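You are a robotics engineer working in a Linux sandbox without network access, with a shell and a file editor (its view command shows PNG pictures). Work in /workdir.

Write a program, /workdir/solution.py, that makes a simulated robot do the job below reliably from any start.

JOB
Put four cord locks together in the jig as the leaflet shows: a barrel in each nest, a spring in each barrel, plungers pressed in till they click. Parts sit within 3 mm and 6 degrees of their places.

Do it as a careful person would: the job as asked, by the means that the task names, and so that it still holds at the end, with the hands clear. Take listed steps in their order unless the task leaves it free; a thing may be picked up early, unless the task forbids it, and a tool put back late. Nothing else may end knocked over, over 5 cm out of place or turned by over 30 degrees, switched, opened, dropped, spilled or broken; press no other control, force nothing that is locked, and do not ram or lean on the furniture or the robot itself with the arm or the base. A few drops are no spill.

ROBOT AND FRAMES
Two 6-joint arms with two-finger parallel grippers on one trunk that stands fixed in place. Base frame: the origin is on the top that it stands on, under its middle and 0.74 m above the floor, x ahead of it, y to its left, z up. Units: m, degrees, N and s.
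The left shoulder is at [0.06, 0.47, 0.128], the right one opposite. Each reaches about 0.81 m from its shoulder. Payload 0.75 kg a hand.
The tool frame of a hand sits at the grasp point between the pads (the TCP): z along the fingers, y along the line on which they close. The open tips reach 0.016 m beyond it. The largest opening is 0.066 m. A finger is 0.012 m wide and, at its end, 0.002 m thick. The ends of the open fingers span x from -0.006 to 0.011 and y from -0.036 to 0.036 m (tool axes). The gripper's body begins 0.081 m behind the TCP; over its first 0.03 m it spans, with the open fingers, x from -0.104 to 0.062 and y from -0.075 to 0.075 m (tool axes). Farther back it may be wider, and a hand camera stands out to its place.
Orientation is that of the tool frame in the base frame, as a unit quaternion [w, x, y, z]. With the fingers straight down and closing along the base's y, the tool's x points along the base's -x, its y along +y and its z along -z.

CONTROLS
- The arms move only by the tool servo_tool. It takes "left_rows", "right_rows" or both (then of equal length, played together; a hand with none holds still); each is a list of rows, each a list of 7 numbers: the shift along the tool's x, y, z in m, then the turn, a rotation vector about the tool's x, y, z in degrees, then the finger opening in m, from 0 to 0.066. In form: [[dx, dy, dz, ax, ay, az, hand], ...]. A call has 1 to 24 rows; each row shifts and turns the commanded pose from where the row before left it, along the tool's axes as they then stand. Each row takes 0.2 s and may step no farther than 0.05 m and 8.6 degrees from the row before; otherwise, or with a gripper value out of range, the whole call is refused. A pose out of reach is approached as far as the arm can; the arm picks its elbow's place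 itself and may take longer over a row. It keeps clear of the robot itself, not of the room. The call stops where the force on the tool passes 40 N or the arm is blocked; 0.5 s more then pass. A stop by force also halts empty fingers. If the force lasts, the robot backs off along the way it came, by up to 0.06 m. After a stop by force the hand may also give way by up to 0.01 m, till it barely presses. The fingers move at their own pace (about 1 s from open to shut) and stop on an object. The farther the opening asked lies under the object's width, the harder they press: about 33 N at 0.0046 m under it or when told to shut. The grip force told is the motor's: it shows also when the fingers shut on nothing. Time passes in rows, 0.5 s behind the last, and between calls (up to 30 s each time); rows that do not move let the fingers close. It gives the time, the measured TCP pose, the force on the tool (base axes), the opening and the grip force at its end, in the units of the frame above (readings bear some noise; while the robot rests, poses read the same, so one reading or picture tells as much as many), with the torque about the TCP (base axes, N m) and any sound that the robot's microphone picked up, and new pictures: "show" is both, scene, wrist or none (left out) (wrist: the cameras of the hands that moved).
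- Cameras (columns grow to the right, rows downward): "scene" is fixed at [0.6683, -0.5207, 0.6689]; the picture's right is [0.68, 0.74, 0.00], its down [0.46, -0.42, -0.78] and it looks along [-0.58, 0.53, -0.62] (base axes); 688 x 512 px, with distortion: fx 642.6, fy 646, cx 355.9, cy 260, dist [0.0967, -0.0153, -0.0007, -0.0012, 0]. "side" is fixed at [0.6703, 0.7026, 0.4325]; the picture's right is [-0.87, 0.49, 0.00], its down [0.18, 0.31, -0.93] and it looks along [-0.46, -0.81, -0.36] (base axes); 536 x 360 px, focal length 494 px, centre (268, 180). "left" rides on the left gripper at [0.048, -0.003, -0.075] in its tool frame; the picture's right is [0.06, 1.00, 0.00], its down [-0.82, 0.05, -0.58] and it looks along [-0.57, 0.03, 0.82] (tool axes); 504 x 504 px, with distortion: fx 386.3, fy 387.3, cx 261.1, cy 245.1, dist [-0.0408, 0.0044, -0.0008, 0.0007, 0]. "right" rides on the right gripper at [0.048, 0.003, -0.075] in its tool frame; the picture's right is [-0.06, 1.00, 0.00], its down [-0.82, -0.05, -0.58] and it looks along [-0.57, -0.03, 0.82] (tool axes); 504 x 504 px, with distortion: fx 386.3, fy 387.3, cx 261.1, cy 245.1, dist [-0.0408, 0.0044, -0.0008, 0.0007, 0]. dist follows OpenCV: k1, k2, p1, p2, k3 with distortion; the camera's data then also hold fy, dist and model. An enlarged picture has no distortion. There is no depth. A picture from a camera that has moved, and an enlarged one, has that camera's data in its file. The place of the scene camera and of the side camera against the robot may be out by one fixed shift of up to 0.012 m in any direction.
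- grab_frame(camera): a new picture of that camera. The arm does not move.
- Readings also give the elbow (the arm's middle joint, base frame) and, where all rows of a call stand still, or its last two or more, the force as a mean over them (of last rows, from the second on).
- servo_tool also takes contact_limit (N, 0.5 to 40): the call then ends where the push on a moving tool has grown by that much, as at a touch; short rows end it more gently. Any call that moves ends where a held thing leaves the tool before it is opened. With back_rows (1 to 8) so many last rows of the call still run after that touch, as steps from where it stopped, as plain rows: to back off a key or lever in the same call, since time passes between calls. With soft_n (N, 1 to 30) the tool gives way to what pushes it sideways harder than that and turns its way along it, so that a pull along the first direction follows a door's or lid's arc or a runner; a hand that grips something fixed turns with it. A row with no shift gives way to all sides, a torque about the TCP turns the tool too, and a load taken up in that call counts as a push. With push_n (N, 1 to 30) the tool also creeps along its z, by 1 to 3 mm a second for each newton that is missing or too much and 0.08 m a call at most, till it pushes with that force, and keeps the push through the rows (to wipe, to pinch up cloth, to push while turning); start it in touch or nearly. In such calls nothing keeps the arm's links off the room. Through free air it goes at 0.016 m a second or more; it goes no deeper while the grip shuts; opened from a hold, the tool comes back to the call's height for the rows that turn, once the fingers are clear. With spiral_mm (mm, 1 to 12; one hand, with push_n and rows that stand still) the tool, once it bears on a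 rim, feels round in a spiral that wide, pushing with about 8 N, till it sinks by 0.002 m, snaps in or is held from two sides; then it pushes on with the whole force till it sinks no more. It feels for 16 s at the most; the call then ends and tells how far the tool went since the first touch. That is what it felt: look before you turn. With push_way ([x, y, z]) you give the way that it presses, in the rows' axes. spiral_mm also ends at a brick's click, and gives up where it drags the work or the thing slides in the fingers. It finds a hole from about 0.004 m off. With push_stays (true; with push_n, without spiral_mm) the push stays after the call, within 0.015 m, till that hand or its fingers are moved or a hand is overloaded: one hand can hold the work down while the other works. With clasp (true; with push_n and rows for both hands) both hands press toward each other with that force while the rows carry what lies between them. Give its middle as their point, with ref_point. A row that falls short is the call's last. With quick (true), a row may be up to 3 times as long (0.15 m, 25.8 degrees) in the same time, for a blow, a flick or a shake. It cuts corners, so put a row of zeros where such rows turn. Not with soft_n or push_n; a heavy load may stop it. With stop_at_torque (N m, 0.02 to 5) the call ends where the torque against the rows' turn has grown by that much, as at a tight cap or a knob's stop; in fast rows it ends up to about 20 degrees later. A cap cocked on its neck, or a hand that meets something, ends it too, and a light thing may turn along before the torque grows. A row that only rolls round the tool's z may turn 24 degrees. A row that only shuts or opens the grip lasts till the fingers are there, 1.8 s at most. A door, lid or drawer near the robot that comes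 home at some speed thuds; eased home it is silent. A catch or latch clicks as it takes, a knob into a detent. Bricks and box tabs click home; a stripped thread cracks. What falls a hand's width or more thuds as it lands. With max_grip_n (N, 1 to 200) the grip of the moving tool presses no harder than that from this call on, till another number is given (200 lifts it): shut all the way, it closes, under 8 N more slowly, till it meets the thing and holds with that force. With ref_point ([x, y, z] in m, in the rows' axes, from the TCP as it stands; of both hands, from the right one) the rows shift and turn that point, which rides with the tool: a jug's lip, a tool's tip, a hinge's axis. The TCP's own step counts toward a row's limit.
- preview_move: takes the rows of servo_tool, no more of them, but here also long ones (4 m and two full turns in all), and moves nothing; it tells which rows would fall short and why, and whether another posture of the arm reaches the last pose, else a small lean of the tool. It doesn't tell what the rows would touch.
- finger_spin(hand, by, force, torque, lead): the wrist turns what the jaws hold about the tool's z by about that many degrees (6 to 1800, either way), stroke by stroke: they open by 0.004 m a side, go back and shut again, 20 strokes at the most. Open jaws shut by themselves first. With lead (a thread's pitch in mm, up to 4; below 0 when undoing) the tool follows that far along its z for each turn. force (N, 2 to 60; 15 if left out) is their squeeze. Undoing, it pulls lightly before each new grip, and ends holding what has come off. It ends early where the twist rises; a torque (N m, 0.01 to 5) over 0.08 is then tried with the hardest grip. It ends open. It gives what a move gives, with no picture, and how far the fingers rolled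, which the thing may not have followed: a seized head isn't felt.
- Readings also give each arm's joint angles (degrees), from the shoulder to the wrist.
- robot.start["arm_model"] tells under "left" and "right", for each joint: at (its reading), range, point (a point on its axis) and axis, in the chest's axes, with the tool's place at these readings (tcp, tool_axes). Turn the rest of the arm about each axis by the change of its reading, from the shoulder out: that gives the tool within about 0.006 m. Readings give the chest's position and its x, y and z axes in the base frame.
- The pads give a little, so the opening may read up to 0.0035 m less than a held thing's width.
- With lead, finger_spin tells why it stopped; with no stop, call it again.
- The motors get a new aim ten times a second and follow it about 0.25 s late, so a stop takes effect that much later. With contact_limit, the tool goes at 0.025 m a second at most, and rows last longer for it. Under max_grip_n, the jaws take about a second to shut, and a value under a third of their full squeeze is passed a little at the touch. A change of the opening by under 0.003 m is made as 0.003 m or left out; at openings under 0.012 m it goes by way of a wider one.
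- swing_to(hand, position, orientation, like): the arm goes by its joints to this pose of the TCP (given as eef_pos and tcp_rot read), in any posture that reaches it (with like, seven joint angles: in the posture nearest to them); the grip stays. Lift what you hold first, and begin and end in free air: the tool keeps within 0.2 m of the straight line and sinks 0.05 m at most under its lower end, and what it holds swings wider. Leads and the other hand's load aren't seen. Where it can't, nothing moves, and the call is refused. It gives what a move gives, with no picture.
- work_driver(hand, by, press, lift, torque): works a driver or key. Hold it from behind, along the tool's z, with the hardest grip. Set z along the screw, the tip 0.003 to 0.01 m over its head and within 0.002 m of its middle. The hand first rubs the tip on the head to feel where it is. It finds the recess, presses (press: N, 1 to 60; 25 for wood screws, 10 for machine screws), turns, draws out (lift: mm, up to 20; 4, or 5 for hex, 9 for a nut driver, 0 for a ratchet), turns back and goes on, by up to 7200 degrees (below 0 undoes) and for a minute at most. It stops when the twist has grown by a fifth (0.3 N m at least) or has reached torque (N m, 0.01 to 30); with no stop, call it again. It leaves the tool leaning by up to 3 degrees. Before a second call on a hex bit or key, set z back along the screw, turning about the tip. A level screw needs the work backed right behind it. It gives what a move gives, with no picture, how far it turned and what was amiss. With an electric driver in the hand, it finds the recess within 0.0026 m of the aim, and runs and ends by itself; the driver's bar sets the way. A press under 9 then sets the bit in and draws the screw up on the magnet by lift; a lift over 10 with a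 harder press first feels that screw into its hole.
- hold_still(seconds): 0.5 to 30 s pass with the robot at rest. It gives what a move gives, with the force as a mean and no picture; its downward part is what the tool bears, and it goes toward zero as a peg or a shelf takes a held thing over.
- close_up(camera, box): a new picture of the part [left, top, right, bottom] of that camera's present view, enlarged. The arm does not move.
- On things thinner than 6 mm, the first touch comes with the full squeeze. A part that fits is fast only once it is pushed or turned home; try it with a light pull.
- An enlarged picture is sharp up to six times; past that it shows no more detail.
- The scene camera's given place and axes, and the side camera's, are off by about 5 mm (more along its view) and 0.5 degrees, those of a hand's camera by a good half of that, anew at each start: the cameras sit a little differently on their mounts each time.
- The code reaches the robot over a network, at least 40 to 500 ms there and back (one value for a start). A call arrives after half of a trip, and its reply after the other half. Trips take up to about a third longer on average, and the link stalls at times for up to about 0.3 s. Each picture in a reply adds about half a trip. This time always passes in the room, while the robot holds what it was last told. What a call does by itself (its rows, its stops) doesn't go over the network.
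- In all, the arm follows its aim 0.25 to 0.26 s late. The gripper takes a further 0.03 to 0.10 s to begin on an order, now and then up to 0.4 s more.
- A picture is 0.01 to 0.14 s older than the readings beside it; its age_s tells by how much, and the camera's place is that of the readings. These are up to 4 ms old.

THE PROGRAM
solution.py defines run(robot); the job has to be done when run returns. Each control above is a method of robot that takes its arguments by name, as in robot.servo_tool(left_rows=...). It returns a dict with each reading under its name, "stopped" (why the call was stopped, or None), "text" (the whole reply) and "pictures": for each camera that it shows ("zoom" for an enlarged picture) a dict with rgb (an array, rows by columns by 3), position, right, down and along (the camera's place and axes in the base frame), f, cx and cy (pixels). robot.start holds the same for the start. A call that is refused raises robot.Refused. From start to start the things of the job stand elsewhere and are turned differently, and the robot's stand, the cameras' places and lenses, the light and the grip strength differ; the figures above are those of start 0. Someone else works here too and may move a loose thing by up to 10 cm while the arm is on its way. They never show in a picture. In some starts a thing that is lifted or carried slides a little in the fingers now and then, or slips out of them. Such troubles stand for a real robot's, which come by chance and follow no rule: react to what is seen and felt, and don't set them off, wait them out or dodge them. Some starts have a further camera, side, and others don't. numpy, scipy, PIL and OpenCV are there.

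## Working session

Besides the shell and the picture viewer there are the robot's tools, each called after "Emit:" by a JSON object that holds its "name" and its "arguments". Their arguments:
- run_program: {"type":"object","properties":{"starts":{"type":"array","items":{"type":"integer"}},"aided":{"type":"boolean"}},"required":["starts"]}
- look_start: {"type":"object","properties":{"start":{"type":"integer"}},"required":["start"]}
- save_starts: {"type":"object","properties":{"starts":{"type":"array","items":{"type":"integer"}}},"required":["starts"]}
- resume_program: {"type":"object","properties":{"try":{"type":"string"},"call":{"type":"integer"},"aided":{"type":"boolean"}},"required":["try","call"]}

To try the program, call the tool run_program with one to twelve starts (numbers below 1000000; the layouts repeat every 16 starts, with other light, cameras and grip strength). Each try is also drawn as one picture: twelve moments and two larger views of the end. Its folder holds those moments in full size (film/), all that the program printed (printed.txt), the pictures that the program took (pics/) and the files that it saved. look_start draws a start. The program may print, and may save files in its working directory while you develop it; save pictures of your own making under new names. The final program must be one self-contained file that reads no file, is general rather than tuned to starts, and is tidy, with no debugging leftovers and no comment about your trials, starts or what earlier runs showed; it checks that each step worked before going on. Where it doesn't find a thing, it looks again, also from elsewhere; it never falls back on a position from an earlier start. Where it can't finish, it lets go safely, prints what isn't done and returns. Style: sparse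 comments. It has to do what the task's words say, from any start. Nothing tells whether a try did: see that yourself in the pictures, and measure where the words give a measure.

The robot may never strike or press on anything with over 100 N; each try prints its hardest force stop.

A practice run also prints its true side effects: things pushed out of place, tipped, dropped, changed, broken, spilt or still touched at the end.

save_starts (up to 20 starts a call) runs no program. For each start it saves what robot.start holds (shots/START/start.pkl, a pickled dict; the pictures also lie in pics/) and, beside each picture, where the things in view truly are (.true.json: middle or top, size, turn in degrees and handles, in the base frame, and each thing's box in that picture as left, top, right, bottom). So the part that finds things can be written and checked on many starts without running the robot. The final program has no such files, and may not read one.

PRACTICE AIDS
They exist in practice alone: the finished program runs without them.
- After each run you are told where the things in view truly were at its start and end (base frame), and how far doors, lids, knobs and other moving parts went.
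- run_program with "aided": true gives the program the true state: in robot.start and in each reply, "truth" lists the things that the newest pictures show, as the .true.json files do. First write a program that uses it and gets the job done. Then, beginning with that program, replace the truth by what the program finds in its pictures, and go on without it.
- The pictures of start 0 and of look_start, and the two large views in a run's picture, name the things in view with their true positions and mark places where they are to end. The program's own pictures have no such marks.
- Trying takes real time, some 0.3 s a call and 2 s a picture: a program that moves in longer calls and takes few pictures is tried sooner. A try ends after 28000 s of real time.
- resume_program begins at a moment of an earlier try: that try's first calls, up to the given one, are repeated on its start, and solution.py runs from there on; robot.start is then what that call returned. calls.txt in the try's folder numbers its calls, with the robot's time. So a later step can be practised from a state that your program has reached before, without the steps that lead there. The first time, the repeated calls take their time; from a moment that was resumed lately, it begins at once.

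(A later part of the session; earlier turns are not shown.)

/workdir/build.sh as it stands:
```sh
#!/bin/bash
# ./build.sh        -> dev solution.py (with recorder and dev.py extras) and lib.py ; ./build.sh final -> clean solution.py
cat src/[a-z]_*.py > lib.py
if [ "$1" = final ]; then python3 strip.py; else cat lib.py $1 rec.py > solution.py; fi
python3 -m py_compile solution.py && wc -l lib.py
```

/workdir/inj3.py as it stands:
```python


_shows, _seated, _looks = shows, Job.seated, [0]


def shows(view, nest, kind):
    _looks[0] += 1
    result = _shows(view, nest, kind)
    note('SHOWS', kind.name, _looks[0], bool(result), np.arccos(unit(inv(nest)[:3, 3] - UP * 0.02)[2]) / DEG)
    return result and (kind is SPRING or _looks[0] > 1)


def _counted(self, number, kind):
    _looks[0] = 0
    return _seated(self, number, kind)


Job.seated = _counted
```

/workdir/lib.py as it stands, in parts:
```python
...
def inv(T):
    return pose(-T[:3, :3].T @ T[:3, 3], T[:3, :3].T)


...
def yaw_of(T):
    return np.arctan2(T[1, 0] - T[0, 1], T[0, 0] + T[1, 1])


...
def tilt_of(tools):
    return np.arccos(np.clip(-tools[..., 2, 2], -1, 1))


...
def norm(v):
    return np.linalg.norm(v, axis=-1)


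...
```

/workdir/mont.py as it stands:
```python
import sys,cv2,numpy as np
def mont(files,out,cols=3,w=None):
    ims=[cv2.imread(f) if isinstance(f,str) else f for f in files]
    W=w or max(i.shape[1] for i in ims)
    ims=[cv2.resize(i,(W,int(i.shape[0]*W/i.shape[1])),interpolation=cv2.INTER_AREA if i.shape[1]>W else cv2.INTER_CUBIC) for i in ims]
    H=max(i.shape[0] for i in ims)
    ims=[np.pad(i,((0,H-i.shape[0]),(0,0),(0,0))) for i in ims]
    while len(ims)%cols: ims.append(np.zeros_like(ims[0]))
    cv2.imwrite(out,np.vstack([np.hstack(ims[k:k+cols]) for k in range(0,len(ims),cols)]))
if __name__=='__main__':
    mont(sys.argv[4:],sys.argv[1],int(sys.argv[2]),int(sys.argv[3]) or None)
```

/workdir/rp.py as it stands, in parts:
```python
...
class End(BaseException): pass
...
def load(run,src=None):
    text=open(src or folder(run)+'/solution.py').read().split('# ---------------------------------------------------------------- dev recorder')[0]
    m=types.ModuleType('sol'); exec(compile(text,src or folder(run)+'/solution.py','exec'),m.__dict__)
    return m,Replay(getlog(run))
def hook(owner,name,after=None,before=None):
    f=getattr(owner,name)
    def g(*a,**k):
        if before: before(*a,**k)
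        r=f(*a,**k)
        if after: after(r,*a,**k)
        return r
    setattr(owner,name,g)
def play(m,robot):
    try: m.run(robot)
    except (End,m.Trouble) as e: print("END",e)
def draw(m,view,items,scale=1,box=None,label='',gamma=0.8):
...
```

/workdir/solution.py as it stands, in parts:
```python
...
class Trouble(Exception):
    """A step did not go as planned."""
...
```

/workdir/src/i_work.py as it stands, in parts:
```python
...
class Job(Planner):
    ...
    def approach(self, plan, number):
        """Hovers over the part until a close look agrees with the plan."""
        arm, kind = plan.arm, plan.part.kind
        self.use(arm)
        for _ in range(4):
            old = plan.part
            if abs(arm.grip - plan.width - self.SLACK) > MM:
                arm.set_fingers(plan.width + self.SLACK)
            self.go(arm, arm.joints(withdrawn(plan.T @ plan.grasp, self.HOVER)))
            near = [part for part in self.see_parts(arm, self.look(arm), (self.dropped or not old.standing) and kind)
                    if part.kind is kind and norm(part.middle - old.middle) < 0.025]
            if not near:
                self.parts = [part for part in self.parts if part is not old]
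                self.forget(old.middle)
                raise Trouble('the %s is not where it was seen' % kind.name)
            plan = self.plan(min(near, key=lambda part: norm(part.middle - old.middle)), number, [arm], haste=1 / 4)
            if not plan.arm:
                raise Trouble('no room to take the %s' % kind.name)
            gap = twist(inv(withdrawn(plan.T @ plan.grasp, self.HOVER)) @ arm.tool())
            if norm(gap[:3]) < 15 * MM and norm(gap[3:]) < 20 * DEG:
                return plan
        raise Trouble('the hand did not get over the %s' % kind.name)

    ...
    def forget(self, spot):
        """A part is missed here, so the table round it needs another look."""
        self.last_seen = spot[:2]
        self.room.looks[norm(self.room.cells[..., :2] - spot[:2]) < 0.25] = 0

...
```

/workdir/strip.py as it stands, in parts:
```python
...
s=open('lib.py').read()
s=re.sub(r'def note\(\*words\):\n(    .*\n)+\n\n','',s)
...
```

```bash
cd /workdir && grep -h SHOWS runs/038_*/notes.txt | awk '{k=$2" look"$3" "$4; n[k]++; s[k]+=$5} END{for(k in n) print k,n[k],s[k]/n[k]}' | sort; cat src/e_arm.py | sed -n 75,269p
```

```text
barrel look1 False 6 42.9061
barrel look1 True 20 21.9454
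barrel look2 False 4 20.0542
barrel look2 True 22 19.9779
barrel look3 False 4 20.0296
barrel look4 False 4 19.9337
plunger look1 False 7 28.3061
plunger look1 True 35 26.9655
plunger look2 False 2 20.1859
plunger look2 True 40 20.8853
plunger look3 False 2 19.5602
plunger look4 False 2 19.8205
spring look1 True 20 13.1956

    def __init__(self, robot, name, calibration):
        self.robot, self.name, self.calibration = robot, name, calibration
        self.side = 1 if name == 'left' else -1
        self.terms = slice(0, 16) if name == 'left' else slice(16, 32)
        self.chain = Chain(robot.start['arm_model'][name], np.array(robot.start['chest position']))
        self.friction = Friction()
        self.clicks, self.barred, self.astray, self.way_out = 0, [], False, None
        self.take(robot.start)
        self.command = self.chain.forward(self.read)
        self.mount = inv(self.command) @ View(robot.start['pictures'][name]).pose
        self.mount_known, self.sightings, self.clearest = False, 0, 0
        self.grip = WIDE
        self.load, self.hold, self.width, self.parked = None, None, None, False

    def take(self, reply):
        w, x, y, z = reply[self.name + '_tcp_rot']
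        self.read = self.chain.inverse(pose(reply[self.name + '_eef_pos'], Rotation.from_quat([x, y, z, w]).as_matrix()))
        self.opening, self.force = reply[self.name + '_opening'], np.array(reply[self.name + '_ft_force'])
        self.reply = reply
        self.clicks += bool(re.search(r'heard:.*(snap|click)', reply.get('text', '')))

    def bend(self, q, state=None):
        """What each joint truly stands at beyond its reading: an offset and a sag under load."""
        terms = (self.calibration.state if state is None else state)[self.terms]
        _, lean, elbow, roll, pitch, _ = np.asarray(q).T
        fore = self.chain.fore * np.sin(lean + elbow)
        loads = (0 * lean, self.chain.upper * np.sin(lean) + fore - 0.4, fore - 0.29, np.sin(roll) * np.sin(pitch),
                 np.sin(lean + elbow + pitch), 0 * lean)
        return terms[:6] + np.r_[0, terms[6:10], 0] * np.transpose(loads)

    @property
    def q(self):
        return self.read + self.bend(self.read)

    def tool(self, state=None, read=None):
        terms = (self.calibration.state if state is None else state)[self.terms]
        read = self.read if read is None else read
        return self.chain.forward(read + self.bend(read, state)) @ untwist(terms[10:])

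    def joints(self, T):
        return self.chain.inverse(T @ inv(untwist(self.calibration.state[self.terms][10:])))

    def reading(self, q):
        return q - self.bend(q - self.bend(q - self.bend(q)))

    def swing(self, q):
        """Goes to a nearby pose by an absolute order, after which the commanded pose is known again."""
        read = self.reading(q)
        goal = self.chain.forward(read + self.friction.lead(read, np.zeros(6)))
        try:
            self.take(self.robot.swing_to(hand=self.name, position=goal[:3, 3].tolist(), orientation=np.roll(
                Rotation.from_matrix(goal[:3, :3]).as_quat(), 1).tolist(), like=self.reply[self.name + '_joint angles']))
        except self.robot.Refused as refusal:
            raise Trouble(str(refusal)) from None
        self.command, self.astray = goal, False
        self.check()

    def check(self):
        cut_short = 'out of reach' in self.reply['text']
        if cut_short or self.reply['stopped']:
            self.command, self.astray = self.chain.forward(self.read), True
            if cut_short or 'blocked' in self.reply['stopped']:
                self.barred.append(self.q)
            raise Trouble(self.reply['stopped'] or 'the %s hand fell short' % self.name)

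    def drive(self, aims):
        rows, poses = [], [self.command]
        for goal in self.chain.forward(aims):
            start, step = poses[-1], twist(inv(poses[-1]) @ goal)
            count = int(max(norm(step[:3]) / 0.047, norm(step[3:]) / (8.3 * DEG))) + 1
            for k in range(count):
                # The robot rounds each row, so the commanded pose is kept up with rounded steps.
                step = twist(inv(poses[-1]) @ between(start, goal, (k + 1) / count))
                shift, angles = step[:3].round(4), (step[3:] / DEG).round(2)
                poses.append(poses[-1] @ pose(shift, turn(angles * DEG)))
                rows.append([*shift.tolist(), *angles.tolist(), float(self.grip)])
        for first in range(0, len(rows), 24):
            order = {self.name + '_rows': rows[first:first + 24]}
            short = len(rows) > 4 and re.search(r'fall short: rows? (\d+)', self.robot.preview_move(**order)['text'])
            if short:
                read = self.chain.inverse(poses[first + int(short[1])])
                self.barred.append(read + self.bend(read))
                raise Barred('the %s hand would fall short' % self.name)
            self.take(self.robot.servo_tool(**order))
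            self.command = poses[min(first + 24, len(rows))]
            self.check()

    def follow(self, path, free=True):
        """Runs through joint positions, leading each joint by its friction, and then takes the lead off."""
        anchor, way, aims = self.read, np.zeros(6), []
        for read in map(self.reading, path):
            moving = np.abs(read - anchor) > self.STILL
            way, anchor = np.where(moving, np.sign(read - anchor), way), np.where(moving, read, anchor)
            if not aims:
                aims.append(self.read + self.friction.lead(self.read, way))
            aims.append(read + self.friction.lead(read, way))
        self.drive(aims + [aims[-1]] * 2 + [read + self.friction.lead(read, np.zeros(6))])
        if np.abs(read - self.read).max() > 4 * DEG:
            self.astray = True
            raise Trouble('the %s arm is not where it was sent' % self.name)
        if free:
            self.friction.learn(read, way, aims[-1] - self.read)

    def travel(self, corners):
        corners = np.array([self.q, *corners])
        marks = np.r_[0, np.cumsum(np.abs(np.diff(corners, axis=0) / self.PACE).max(1) + 1e-6)]
        steps = np.r_[0.3, 0.7, np.ones(max(int(marks[-1]) - 1, 0)), 0.7, 0.3]
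        at = np.cumsum(steps) / steps.sum() * marks[-1]
        self.follow(np.array([np.interp(at, marks, joint) for joint in corners.T]).T)

    def line(self, T, step=8 * MM, free=True):
        start = self.tool()
        gap = twist(inv(start) @ T)
        count = int(max(norm(gap[:3]), norm(gap[3:]) * 0.1) / step) + 1
        self.follow([self.joints(between(start, T, (k + 1) / count)) for k in range(count)], free)

    def lower(self, T, way=UP, touch=0.0, step=2.5 * MM, give=7 * MM):
        """Comes down to a pose from the given direction, in steps that each make up for the last one's error.
        Nearer than `touch`, what a step falls short by turns into a push, until that reaches `give` or a click
        is heard. Returns the distance that is left."""
        def joints(distance):
            return self.joints(shifted(T, way * distance))

        def remaining():
            return (self.tool() - T)[:3, 3] @ way

        if self.way_out is None:
            self.way_out = self.tool()
        left, clicks, owed = remaining(), self.clicks, 0.0
        ahead, course = max(left - step, 0), joints(0) - self.q
        # A joint that is ahead waits for the others: to turn back it would have to cross its whole friction.
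        steady = np.sign(course) * (np.abs(course) > 0.5 * DEG)

        def onward(moves):
            return np.where(moves * steady < 0, 0, moves)

        moves = onward(joints(ahead) - self.q)
        ways = np.where(steady, steady, np.sign(moves) * (np.abs(moves) > self.STILL))
        aim = self.read + moves + self.friction.lead(self.read, ways)
        levers = (self.chain.forward(self.q + np.eye(6) * 1e-4) - self.chain.forward(self.q))[:, :3, 3] @ way / 1e-4
        push = -levers * self.SOFT / (levers ** 2 @ self.SOFT)
        for _ in range(int((left + give) / step) + 12):
            self.drive([aim] * 2)
            was, left = left, remaining()
            short, before = left - ahead, ahead
            owed = 0 if left < touch <= was else max(owed + short, 0)
            note('   lower', round(left / MM, 1), round(owed / MM, 1), (self.tool() - shifted(T, way * left))[:2, 3] / MM, norm(rotvec(inv(T) @ self.tool())) / DEG, self.force)
            stuck = short > step / 2 and (owed > give if left < touch else owed > 20 * MM or norm(self.force) > 24)
            if left < 0.7 * MM or stuck or self.clicks > clicks or self.force[2] > 34:
                break
            ahead = max(min(left - step, ahead), 0)
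            if left < touch and short > 0:
                aim = aim + joints(ahead) - joints(before) + push * short + 0.7 * (joints(left) - self.q)
            else:
                aim = aim + onward(joints(ahead) - self.q)
        return left

    def relax(self):
        self.drive([self.read + self.friction.lead(self.read, np.zeros(6))] * 2)

    def centre(self, T, way):
        """Corrects the pose until it is close to T along one direction and not much under it."""
        for _ in range(6):
            miss = (self.tool() - T)[:3, 3]
            note('   centre', miss @ way / MM, miss[2] / MM)
            if abs(miss @ way) < 0.9 * MM and miss[2] > -2.2 * MM:
                return
            self.line(shifted(T, -0.3 * way * (miss @ way)), free=False)

    def back_out(self):
        """Returns to where the last descent began."""
        if self.way_out is not None:
            self.line(self.way_out, free=False)
            self.way_out = None

    def set_fingers(self, opening):
        self.grip = opening
        self.drive([self.chain.inverse(self.command)] * 2)

    def look(self):
        view = View(self.robot.grab_frame(camera=self.name)['pictures'][self.name])
        if not self.mount_known:
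            self.find_fingers(view)
        view.pose = self.tool() @ self.mount
        view.mask_fingers(inv(self.mount), self.opening)
        return view

    def find_fingers(self, view):
        """The fingertips in the picture tell how the camera sits on the hand."""
        group, given = [(Wire(finger_lines(self.opening)), np.eye(4))], inv(self.mount)
        seeds = [shifted(given, given[:3, 3] * farther) for farther in np.linspace(-0.14, 0.14, 15)]
        fit = search(view, group, seeds, spread_of(3, 0.3), radius=35, prior=given)
        if fit and fit.support > 0.75:
            self.mount, self.mount_known = inv(fit.T), True
```

```bash
cd /workdir && cat rp.py | head -70; cat src/g_parts.py | sed -n 1,154p
```

```text
"""replay: ns,robot=load(run[,src]); then hook and ns['run'](robot)"""
import pickle,cv2,numpy as np,sys,glob,types,time
from mont import mont
np.set_printoptions(precision=2,suppress=True,linewidth=220)
class Refused(Exception): pass
class End(BaseException): pass
def unpack(r):
    r=dict(r); r['pictures']={k:{a:(cv2.imdecode(b,1) if a=='rgb' else b) for a,b in p.items()} for k,p in r.get('pictures',{}).items()}; return r
def folder(run): return sorted(glob.glob(f'/workdir/runs/{run}*'),key=len)[0]
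def getlog(run): return pickle.load(open(folder(run)+'/log.pkl','rb'))
class Replay:
    Refused=Refused
    def __init__(s,log,strict=True): s.log=log; s.n=0; s.start=unpack(log[0][2]); s.last=s.start; s.strict=strict; s.truth=things(s.start)
    def __getattr__(s,name):
        def call(**k):
            s.n+=1
            if s.n>=len(s.log): raise End('log ends')
            n,kk,r=s.log[s.n]
            if n!=name: raise End(f'diverged at {s.n}: {name} vs {n}')
            if isinstance(r,str): raise Refused(r)
            s.last=unpack(r); return s.last
        return call
def things(r):
    t=r.get('truth',[]); return t['things'] if isinstance(t,dict) else t
def load(run,src=None):
    text=open(src or folder(run)+'/solution.py').read().split('# ---------------------------------------------------------------- dev recorder')[0]
    m=types.ModuleType('sol'); exec(compile(text,src or folder(run)+'/solution.py','exec'),m.__dict__)
    return m,Replay(getlog(run))
def hook(owner,name,after=None,before=None):
    f=getattr(owner,name)
    def g(*a,**k):
        if before: before(*a,**k)
        r=f(*a,**k)
        if after: after(r,*a,**k)
        return r
    setattr(owner,name,g)
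def play(m,robot):
    try: m.run(robot)
    except (End,m.Trouble) as e: print("END",e)
def draw(m,view,items,scale=1,box=None,label='',gamma=0.8):
    im=cv2.resize((255*(view.rgb[...,::-1]/255.)**gamma).astype(np.uint8),None,fx=scale,fy=scale,interpolation=cv2.INTER_CUBIC)
    allp=[]
    for it in items:
        o=m.Outline(view,it[0],it[1],it[2] if len(it)>2 else (),spacing=3)
        px=o.pixels(it[1]); allp.append(px)
        for u,v in (px+0.5)*scale-0.5: cv2.circle(im,(int(u*16),int(v*16)),10,it[3] if len(it)>3 else (0,0,255),-1,cv2.LINE_AA,4)
    if box=='auto':
        p=np.concatenate(allp); c=(p.min(0)+p.max(0))/2; h=(p.max(0)-p.min(0)).max()/2+15
        box=[max(0,c[0]-h),max(0,c[1]-h),c[0]+h,c[1]+h]
    if box is not None: im=im[int(box[1]*scale):int(box[3]*scale),int(box[0]*scale):int(box[2]*scale)].copy()
    for k,l in enumerate(str(label).split('\n')):
        cv2.putText(im,l,(5,18+18*k),0,0.55,(0,0,0),3);cv2.putText(im,l,(5,18+18*k),0,0.55,(0,255,255),1)
    return im
def scatter(x,y,bad,title='',size=420):
    im=np.full((size,size,3),255,np.uint8); x,y=np.array(x,float),np.array(y,float)
    u=30+(x-x.min())/np.ptp(x)*(size-45); v=size-25-(y-y.min())/np.ptp(y)*(size-50)
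    for a,b,c in zip(u,v,bad): cv2.circle(im,(int(a),int(b)),2,(0,0,255) if c else (0,160,0),-1)
    cv2.putText(im,'%s x %.0f..%.0f y %.0f..%.0f'%(title,x.min(),x.max(),y.min(),y.max()),(5,14),0,0.45,(0,0,0)); return im


# ---------------------------------------------------------------- loose parts

def dip(image, length):
    """How much darker each pixel is than what lies to both sides of it, in two directions at least."""
    half, dips = int(length / 2), []
    for angle in np.arange(6) * np.pi / 6:
        x, y = round(half * np.cos(angle)), round(half * np.sin(angle))
        line = cv2.line(np.zeros((2 * half + 1,) * 2, np.uint8), (half - x, half - y), (half + x, half + y), 1)
        dips.append(cv2.morphologyEx(image, cv2.MORPH_BLACKHAT, line | line[::-1, ::-1]))
    return np.sort(dips, axis=0)[-2]


def spot_parts(view, table, cell=1.5):
    """Dark or orange patches of the parts' widths in the picture as seen from straight above."""
    steps = np.arange(-330, 330, cell) * MM
    cells = np.stack(np.meshgrid(view.pose[0, 3] + steps, view.pose[1, 3] + steps, 0.012, indexing='ij'), -1)[:, :, 0]
    points = apply(inv(view.pose), cells.reshape(-1, 3))
    pixels = view.project(points)
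    seen = view.sees(pixels) & (points[:, 2] > 0) & (norm(points) < min(0.46, 2.2 * view.pose[2, 3]))
    seen = seen.reshape(cells.shape[:2])
    red, green, blue = np.moveaxis(sample(view.tone, pixels.reshape(*seen.shape, 2)), 2, 0)
    light = np.where(seen, green, 0).astype(np.float32)
    narrow, wide = (dip(light, size / cell) * seen for size in (24, 50))
    orange = np.clip(np.minimum(red - green, red - blue - 0.15), 0, 0.4) * seen
    bare = sample(table.astype(np.float32), pixels.reshape(*seen.shape, 2)) * seen
    on_top = cv2.blur(bare, (35, 35)) > 0.25 * cv2.blur(seen.astype(np.float32), (35, 35))
    for kind, image, blur, least in ((PLUNGER, orange, 6, 0.12), (BARREL, wide, 8, 0.22), (SPRING, narrow, 4, 0.13)):
        image = cv2.GaussianBlur(image, (0, 0), blur / cell)
        peaks = (image == cv2.dilate(image, disc(3.5 * blur / cell))) & (image > least) & seen & on_top
        for spot in cells[peaks][np.argsort(-image[peaks])]:
            yield kind, spot


def silhouette(view, shape, T):
    mask = np.zeros(view.blind.shape, np.uint8)
    if T[2, 3] > 0.03:
        cv2.fillConvexPoly(mask, cv2.convexHull(np.int32(view.project(apply(T, shape.vertices)) + 0.5)), 1)
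    return mask


def stands_out(view, table, kind, T):
    """How far the picture shows the part's colour inside its outline and something else, best the top, around it."""
    body, size = silhouette(view, kind.shape, T), view.f[0] * MM / max(T[2, 3], 0.05)
    inside = (cv2.erode(body, disc(2 * size + 2)) > 0) & (view.blind == 0)
    around = (cv2.dilate(body, disc(9 * size + 4)) > cv2.dilate(body, disc(3 * size + 2))) & (view.blind == 0)
    if inside.sum() < 20 or around.sum() < 20:
        return 0
    red, green, blue = np.moveaxis(view.tone, 2, 0)
    if kind is PLUNGER:
        alike = red - green > min(np.median((red - green)[around]) + 0.1, 0.12)
    else:
        alike = (green < (np.percentile(green[around], 60) + np.percentile(green[inside], 35)) / 2) & (red - green < 0.15)
    if kind is BARREL and (view.pose @ T)[2, 2] < 0.5:
        # A face that is turned to the light is grey.
        tint = green - (red + blue) / 2
        alike |= (tint < 0.4 * np.median(tint[around])) & (red - green < 0.15)
        table = table & ~alike
    return alike[inside].mean() - alike[around].mean() + 0.4 * (table[around].mean() - table[inside].mean())


def wrong_end(view, T):
    """Whether the end that a barrel would turn to the camera belies it: its foot is plain and its mouth is not."""
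    eye = inv(T)[:3, 3]
    end = UP * BARREL.height * (eye[2] > 0)
    grid = np.array([(x, y, 0) for x in np.linspace(-10.2, 10.2, 15) for y in np.linspace(-8.7, 8.7, 13)]) * MM + end
    tone = sample(view.tone[..., 1], view.project(apply(T, grid)).reshape(15, 13, 2))
    steps = np.r_[np.abs(np.diff(tone[3:-3])).max(1), np.abs(np.diff(tone.T[3:-3])).max(1)]
    return abs(unit(eye - end)[2]) > 0.6 and (np.median(steps) > 0.27) != (eye[2] > 0)


def striped(view, T):
    """How clearly (-1 to 1) the picture shows coils across the axis of a spring that lies at T in the camera."""
    steps = np.linspace(-4, 4, 33) * MM
    across = unit(np.cross(T[:3, 2], T[:3, 3]))
    grid = apply(T, SPRING.middle) + steps[:, None, None] * T[:3, 2] + steps[:, None] * across
    along, aside = np.square(np.gradient(sample(view.tone[..., 1], view.project(grid.reshape(-1, 3)).reshape(33, 33, 2))))
    return (along - aside).sum() / ((along + aside).sum() + 1e-9)


class Part:
    """A loose part, from how far it was seen and how surely."""

    def __init__(self, kind, T, distance):
        self.kind, self.T, self.distance, self.score, self.sightings = kind, T, distance, 0, 1
        self.middle, self.standing = apply(T, kind.middle), T[2, 2] > 0.9
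        if abs(T[2, 2]) < 0.5:
            # The fingers roll a part that lies aslant onto a face.
            self.T = T @ upright(0, 0, 0, (np.arctan2(T[2, 1], T[2, 0]) + np.pi / 4) % (np.pi / 2) - np.pi / 4)

    def post(self):
        corners = apply(self.T, self.kind.shape.vertices)
        return (*self.middle[:2], norm(corners[:, :2] - self.middle[:2]).max(), corners[:, 2].max())


def fit_part(view, kind, spot, floor, rests):
    """The best fit of a part that rests near a spot in one of the given ways."""
    fits, eye = [], view.pose[:3, 3]
    for rest in rests:
        level = abs(rest[2, 2]) > 0.5
        yaws = [0] if kind.round and level else np.arange(0, 180 if level or kind.round else 360, 20) * DEG
        height = floor + apply(rest, kind.middle)[2]
        x, y, _ = eye + (spot - eye) * (height - eye[2]) / (spot[2] - eye[2])
        group, spread = [(kind.shape, rest)], spread_of((12, 12, 2.5), (1, 1, 15) if level else (8, 8, 15))
        best = search(view, group, [inv(view.pose) @ upright(x, y, floor, yaw) for yaw in yaws], spread,
                      radius=min(int(view.f[0] * 0.45 * kind.height / norm(spot - eye)), 40))
        if best is None:
            continue
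        rivals = [best]
        if level != kind.round:
            seen = view.pose @ best.T
            across = upright(*seen[:2, 3], floor, yaw_of(seen) + np.pi / 2)
            rivals.append(Fit(view, group, inv(view.pose) @ across, spread))
        for fit in rivals:
            fit.T = fit.T @ rest
        fits += rivals

    def worth(fit):
        standing = (view.pose @ fit.T)[2, 2] > 0.9
        if kind is SPRING and norm(spot - eye) < 0.2:
            return fit.evidence() + (0 if standing else min(3 * striped(view, fit.T) - 1, 0.4))
        return fit.evidence() + (0.8 if kind is SPRING else 0.4) * standing - 3 * (kind is BARREL and wrong_end(view, fit.T))

    return max(fits, default=None, key=worth if len(rests) > 1 else Fit.evidence)


def find_parts(view, table, jig, taken, known, fallen):
    """The loose parts in a picture, but for what lies within the mask. Those of one kind may have fallen over."""
    def on_plate(point):
        return (np.abs(apply(inv(jig), point)[:2]) < PLATE_HALF).all()

    taken, parts = taken.copy(), []
    spots = list(spot_parts(view, table)) + [(part.kind, part.middle) for part in known]
    for kind, spot in sorted(spots, key=lambda entry: (PLUNGER, BARREL, SPRING).index(entry[0])):
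        ahead, thorough, floor = apply(inv(view.pose), [spot]), kind is fallen, PLATE * on_plate(spot)
        pixel = np.round(view.project(ahead)).astype(int)
        if ahead[0, 2] < 0.05 or norm(ahead[0]) > 0.47 or not view.sees(pixel)[0] or taken[pixel[0, 1], pixel[0, 0]] \
                or (floor and not thorough):
            continue
        fit = fit_part(view, kind, spot, floor, kind.rests if thorough else kind.rests[:1])
        if thorough and fit and fit.support > 0.42:
            fit = fit_part(view, kind, apply(view.pose @ fit.T, kind.middle), floor, kind.rests)
        if not fit or fit.support < 0.42:
            continue
        part = Part(kind, view.pose @ fit.T, norm(fit.T[:3, 3]))
        expected = any(old.kind is kind and not old.standing and norm(old.middle - part.middle) < 0.015 for old in known)
        part.score = fit.support + stands_out(view, table, kind, fit.T) + 0.3 * np.clip(fit.evidence() - 2.5, 0, 1) \
            + 0.3 * expected - 0.3 * (kind is BARREL and on_plate(part.middle)) - kind.bar
        shown = view.sees(view.project(apply(fit.T, kind.shape.vertices)), 8).mean()
        if part.score > 0 and (shown > 0.7 if part.standing else shown == 1 and part.distance < 0.38):
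            parts.append(part)
            taken |= cv2.dilate(silhouette(view, kind.shape, fit.T), disc(5))
    return parts
```

```bash
cd /workdir && cat > tmp/ll.py <<'EOF'
from rp import *
m,robot=load('038_start8'); 
def nt(*a):
    if a[0] in('TROUBLE','fill'): print(robot.n,*a)
m.note=nt
cnt=[0]
def ap(r,s,part,number,arms,haste=1/30):
    if part.kind is m.BARREL and number==2:
        print('  plan',robot.n,'haste %.2f'%haste,np.round(part.middle*1000,1),'yaw %.0f dist %.0f'%(m.yaw_of(part.T)/m.DEG,part.distance*1000),'listed',any(p is part for p in s.parts),'cost %.1f'%r.cost, r.arm and ('tilt %.0f'%(m.tilt_of(r.T@r.grasp)/m.DEG)))
        if haste>0.1 and not r.arm:
            print('     near:',[(p.kind.name,np.round(p.middle*1000),round(p.distance*1000)) for p in s.parts if m.norm(p.middle-part.middle)<0.09])
            cnt[0]+=1
            if cnt[0]>2: raise End('enough')
hook(m.Planner,'plan',after=ap)
play(m,robot)
EOF
./py tmp/ll.py
```

```text
83 fill barrel 0 [ 8.9  12.16  0.9 ]
125 fill barrel 1 [ 8.61 11.33]
  plan 170 haste 0.03 [136.7 346.1  14.7] yaw 57 dist 432 listed True cost 17.2 tilt 52
170 fill barrel 2 [17.2]
176 TROUBLE the barrel is not where it was seen
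  plan 176 haste 0.03 [125.8 323.7  22.9] yaw 63 dist 130 listed True cost 7.9 tilt 32
176 fill barrel 2 [7.93]
  plan 184 haste 0.25 [135.7 342.5  14.8] yaw 84 dist 167 listed True cost inf None
     near: [('spring', array([187., 282.,   8.]), 309), ('spring', array([150., 282.,   8.]), 279), ('barrel', array([126., 324.,  23.]), 130), ('spring', array([185., 348.,   8.]), 184), ('barrel', array([136., 342.,  15.]), 167)]
184 TROUBLE no room to take the barrel
  plan 184 haste 0.03 [125.8 323.7  22.9] yaw 63 dist 130 listed True cost 9.6 tilt 32
  plan 184 haste 0.03 [135.7 342.5  14.8] yaw 84 dist 167 listed True cost inf None
184 fill barrel 2 [9.65  inf]
  plan 192 haste 0.25 [137.9 342.5  14. ] yaw 84 dist 180 listed True cost inf None
     near: [('spring', array([150., 282.,   8.]), 279), ('barrel', array([126., 324.,  23.]), 130), ('barrel', array([138., 343.,  14.]), 180), ('spring', array([187., 282.,   6.]), 173), ('spring', array([186., 350.,   7.]), 205)]
192 TROUBLE no room to take the barrel
  plan 192 haste 0.03 [125.8 323.7  22.9] yaw 63 dist 130 listed True cost 8.3 tilt 32
  plan 192 haste 0.03 [137.9 342.5  14. ] yaw 84 dist 180 listed True cost inf None
192 fill barrel 2 [8.28  inf]
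  plan 195 haste 0.25 [138.1 342.2  14.3] yaw 84 dist 180 listed True cost inf None
     near: [('barrel', array([126., 324.,  23.]), 130), ('barrel', array([138., 342.,  14.]), 180), ('spring', array([187., 282.,   7.]), 174), ('spring', array([185., 350.,   8.]), 205), ('spring', array([149., 281.,   8.]), 151)]
END enough
```

```bash
cd /workdir && cat > tmp/ll2.py <<'EOF'
from rp import *
m,robot=load('038_start8'); m.note=lambda *a:None
ims=[]
def sp(r,s,arm,view,fallen=None):
    if robot.n>=170:
        ims.append(draw(m,view,[([(p.kind.shape,np.eye(4))],m.inv(view.pose)@p.T) for p in r],1.4,None,str(robot.n)))
        print(robot.n,[(p.kind.name,np.round(p.middle*1000),round(p.score,2),p.sightings) for p in r])
    if robot.n>=184: raise End('x')
hook(m.Bench,'see_parts',after=sp)
play(m,robot)
mont(ims,'tmp/o.png',2,700)
EOF
./py tmp/ll2.py
```

```text
176 [('barrel', array([126., 324.,  23.]), np.float64(0.23), 1), ('spring', array([185., 348.,   8.]), np.float64(0.08), 5)]
184 [('barrel', array([136., 342.,  15.]), np.float64(0.36), 1)]
END x
```

View /workdir/tmp/o.png

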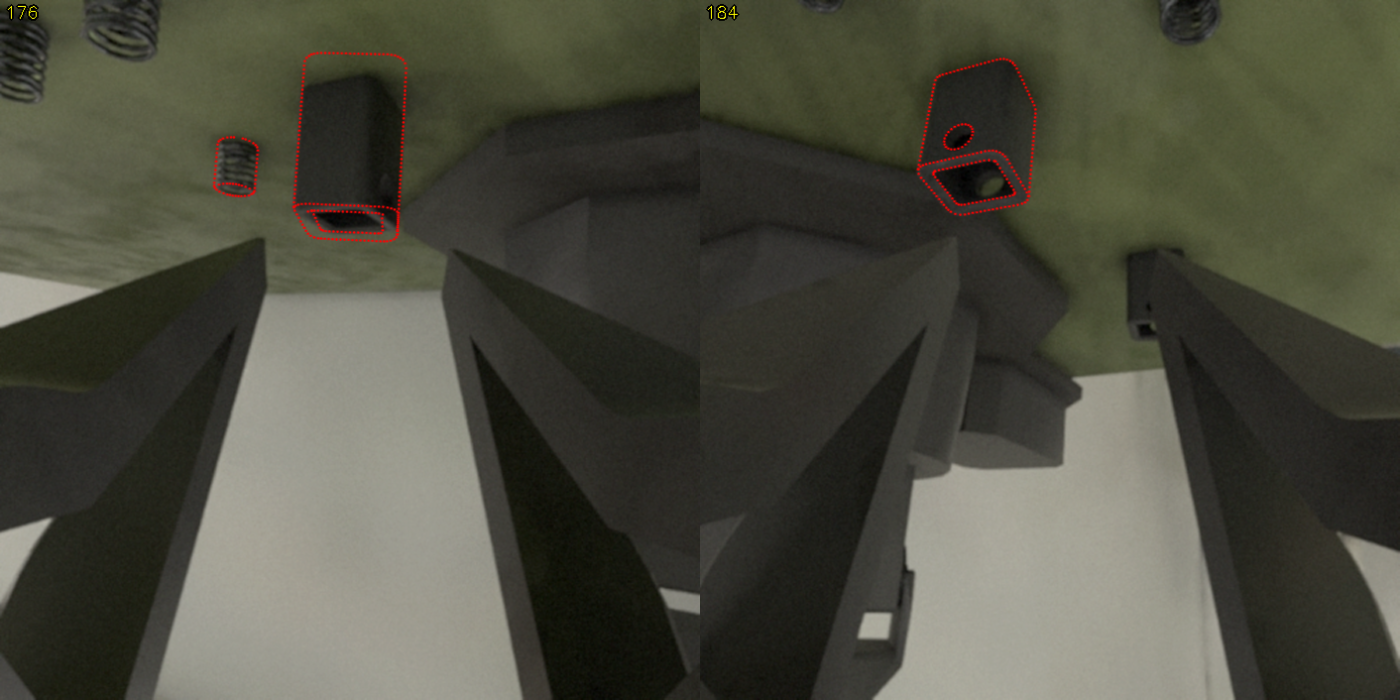

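```bash
cd /workdir && python3 - <<'EOF'
p='src/i_work.py'; s=open(p).read()
old='''            if not near:
                self.parts = [part for part in self.parts if part is not old]
                self.forget(old.middle)
                raise Trouble('the %s is not where it was seen' % kind.name)
            plan = self.plan(min(near, key=lambda part: norm(part.middle - old.middle)), number, [arm], haste=1 / 4)
'''
new='''            # The close look overrules what was listed for this spot.
            self.parts = [part for part in self.parts if part is not old]
            if not near:
                self.forget(old.middle)
                raise Trouble('the %s is not where it was seen' % kind.name)
            new = min(near, key=lambda part: norm(part.middle - old.middle))
            self.parts = [part for part in self.parts
                          if part.kind is not kind or norm(part.middle - new.middle) > 1.8 * kind.head[1]] + [new]
            plan = self.plan(new, number, [arm], haste=1 / 4)
'''
assert old in s
open(p,'w').write(s.replace(old,new))
EOF
./build.sh inj3.py && cat > tmp/ll3.py <<'EOF'
from rp import *
m,robot=load('038_start8','/workdir/solution.py')
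def nt(*a):
    if a[0] in('TROUBLE','fill'): print(robot.n,*a)
m.note=nt
def ap(r,s,part,number,arms,haste=1/30):
    if part.kind is m.BARREL and number==2: print('  plan',robot.n,np.round(part.middle*1000,1),'listed',any(p is part for p in s.parts),'cost %.1f'%r.cost,[np.round(p.middle*1000) for p in s.parts if p.kind is m.BARREL])
hook(m.Planner,'plan',after=ap)
try: play(m,robot)
except Exception as e: print(e)
EOF
./py tmp/ll3.py | head -12; python3 -c "print([(n,n%16) for n in range(2000,2032)])"
```

```text
1818 lib.py
83 fill barrel 0 [ 8.9  12.16  0.9 ]
125 fill barrel 1 [ 8.61 11.33]
  plan 170 [136.7 346.1  14.7] listed True cost 17.2 [array([137., 346.,  15.])]
170 fill barrel 2 [17.2]
176 TROUBLE the barrel is not where it was seen
  plan 176 [125.8 323.7  22.9] listed True cost 7.9 [array([126., 324.,  23.])]
176 fill barrel 2 [7.93]
  plan 184 [135.7 342.5  14.8] listed True cost 14.9 [array([136., 342.,  15.])]
189 TROUBLE the left arm is not where it was sent
END diverged at 190: swing_to vs preview_move
[(2000, 0), (2001, 1), (2002, 2), (2003, 3), (2004, 4), (2005, 5), (2006, 6), (2007, 7), (2008, 8), (2009, 9), (2010, 10), (2011, 11), (2012, 12), (2013, 13), (2014, 14), (2015, 15), (2016, 0), (2017, 1), (2018, 2), (2019, 3), (2020, 4), (2021, 5), (2022, 6), (2023, 7), (2024, 8), (2025, 9), (2026, 10), (2027, 11), (2028, 12), (2029, 13), (2030, 14), (2031, 15)]
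```

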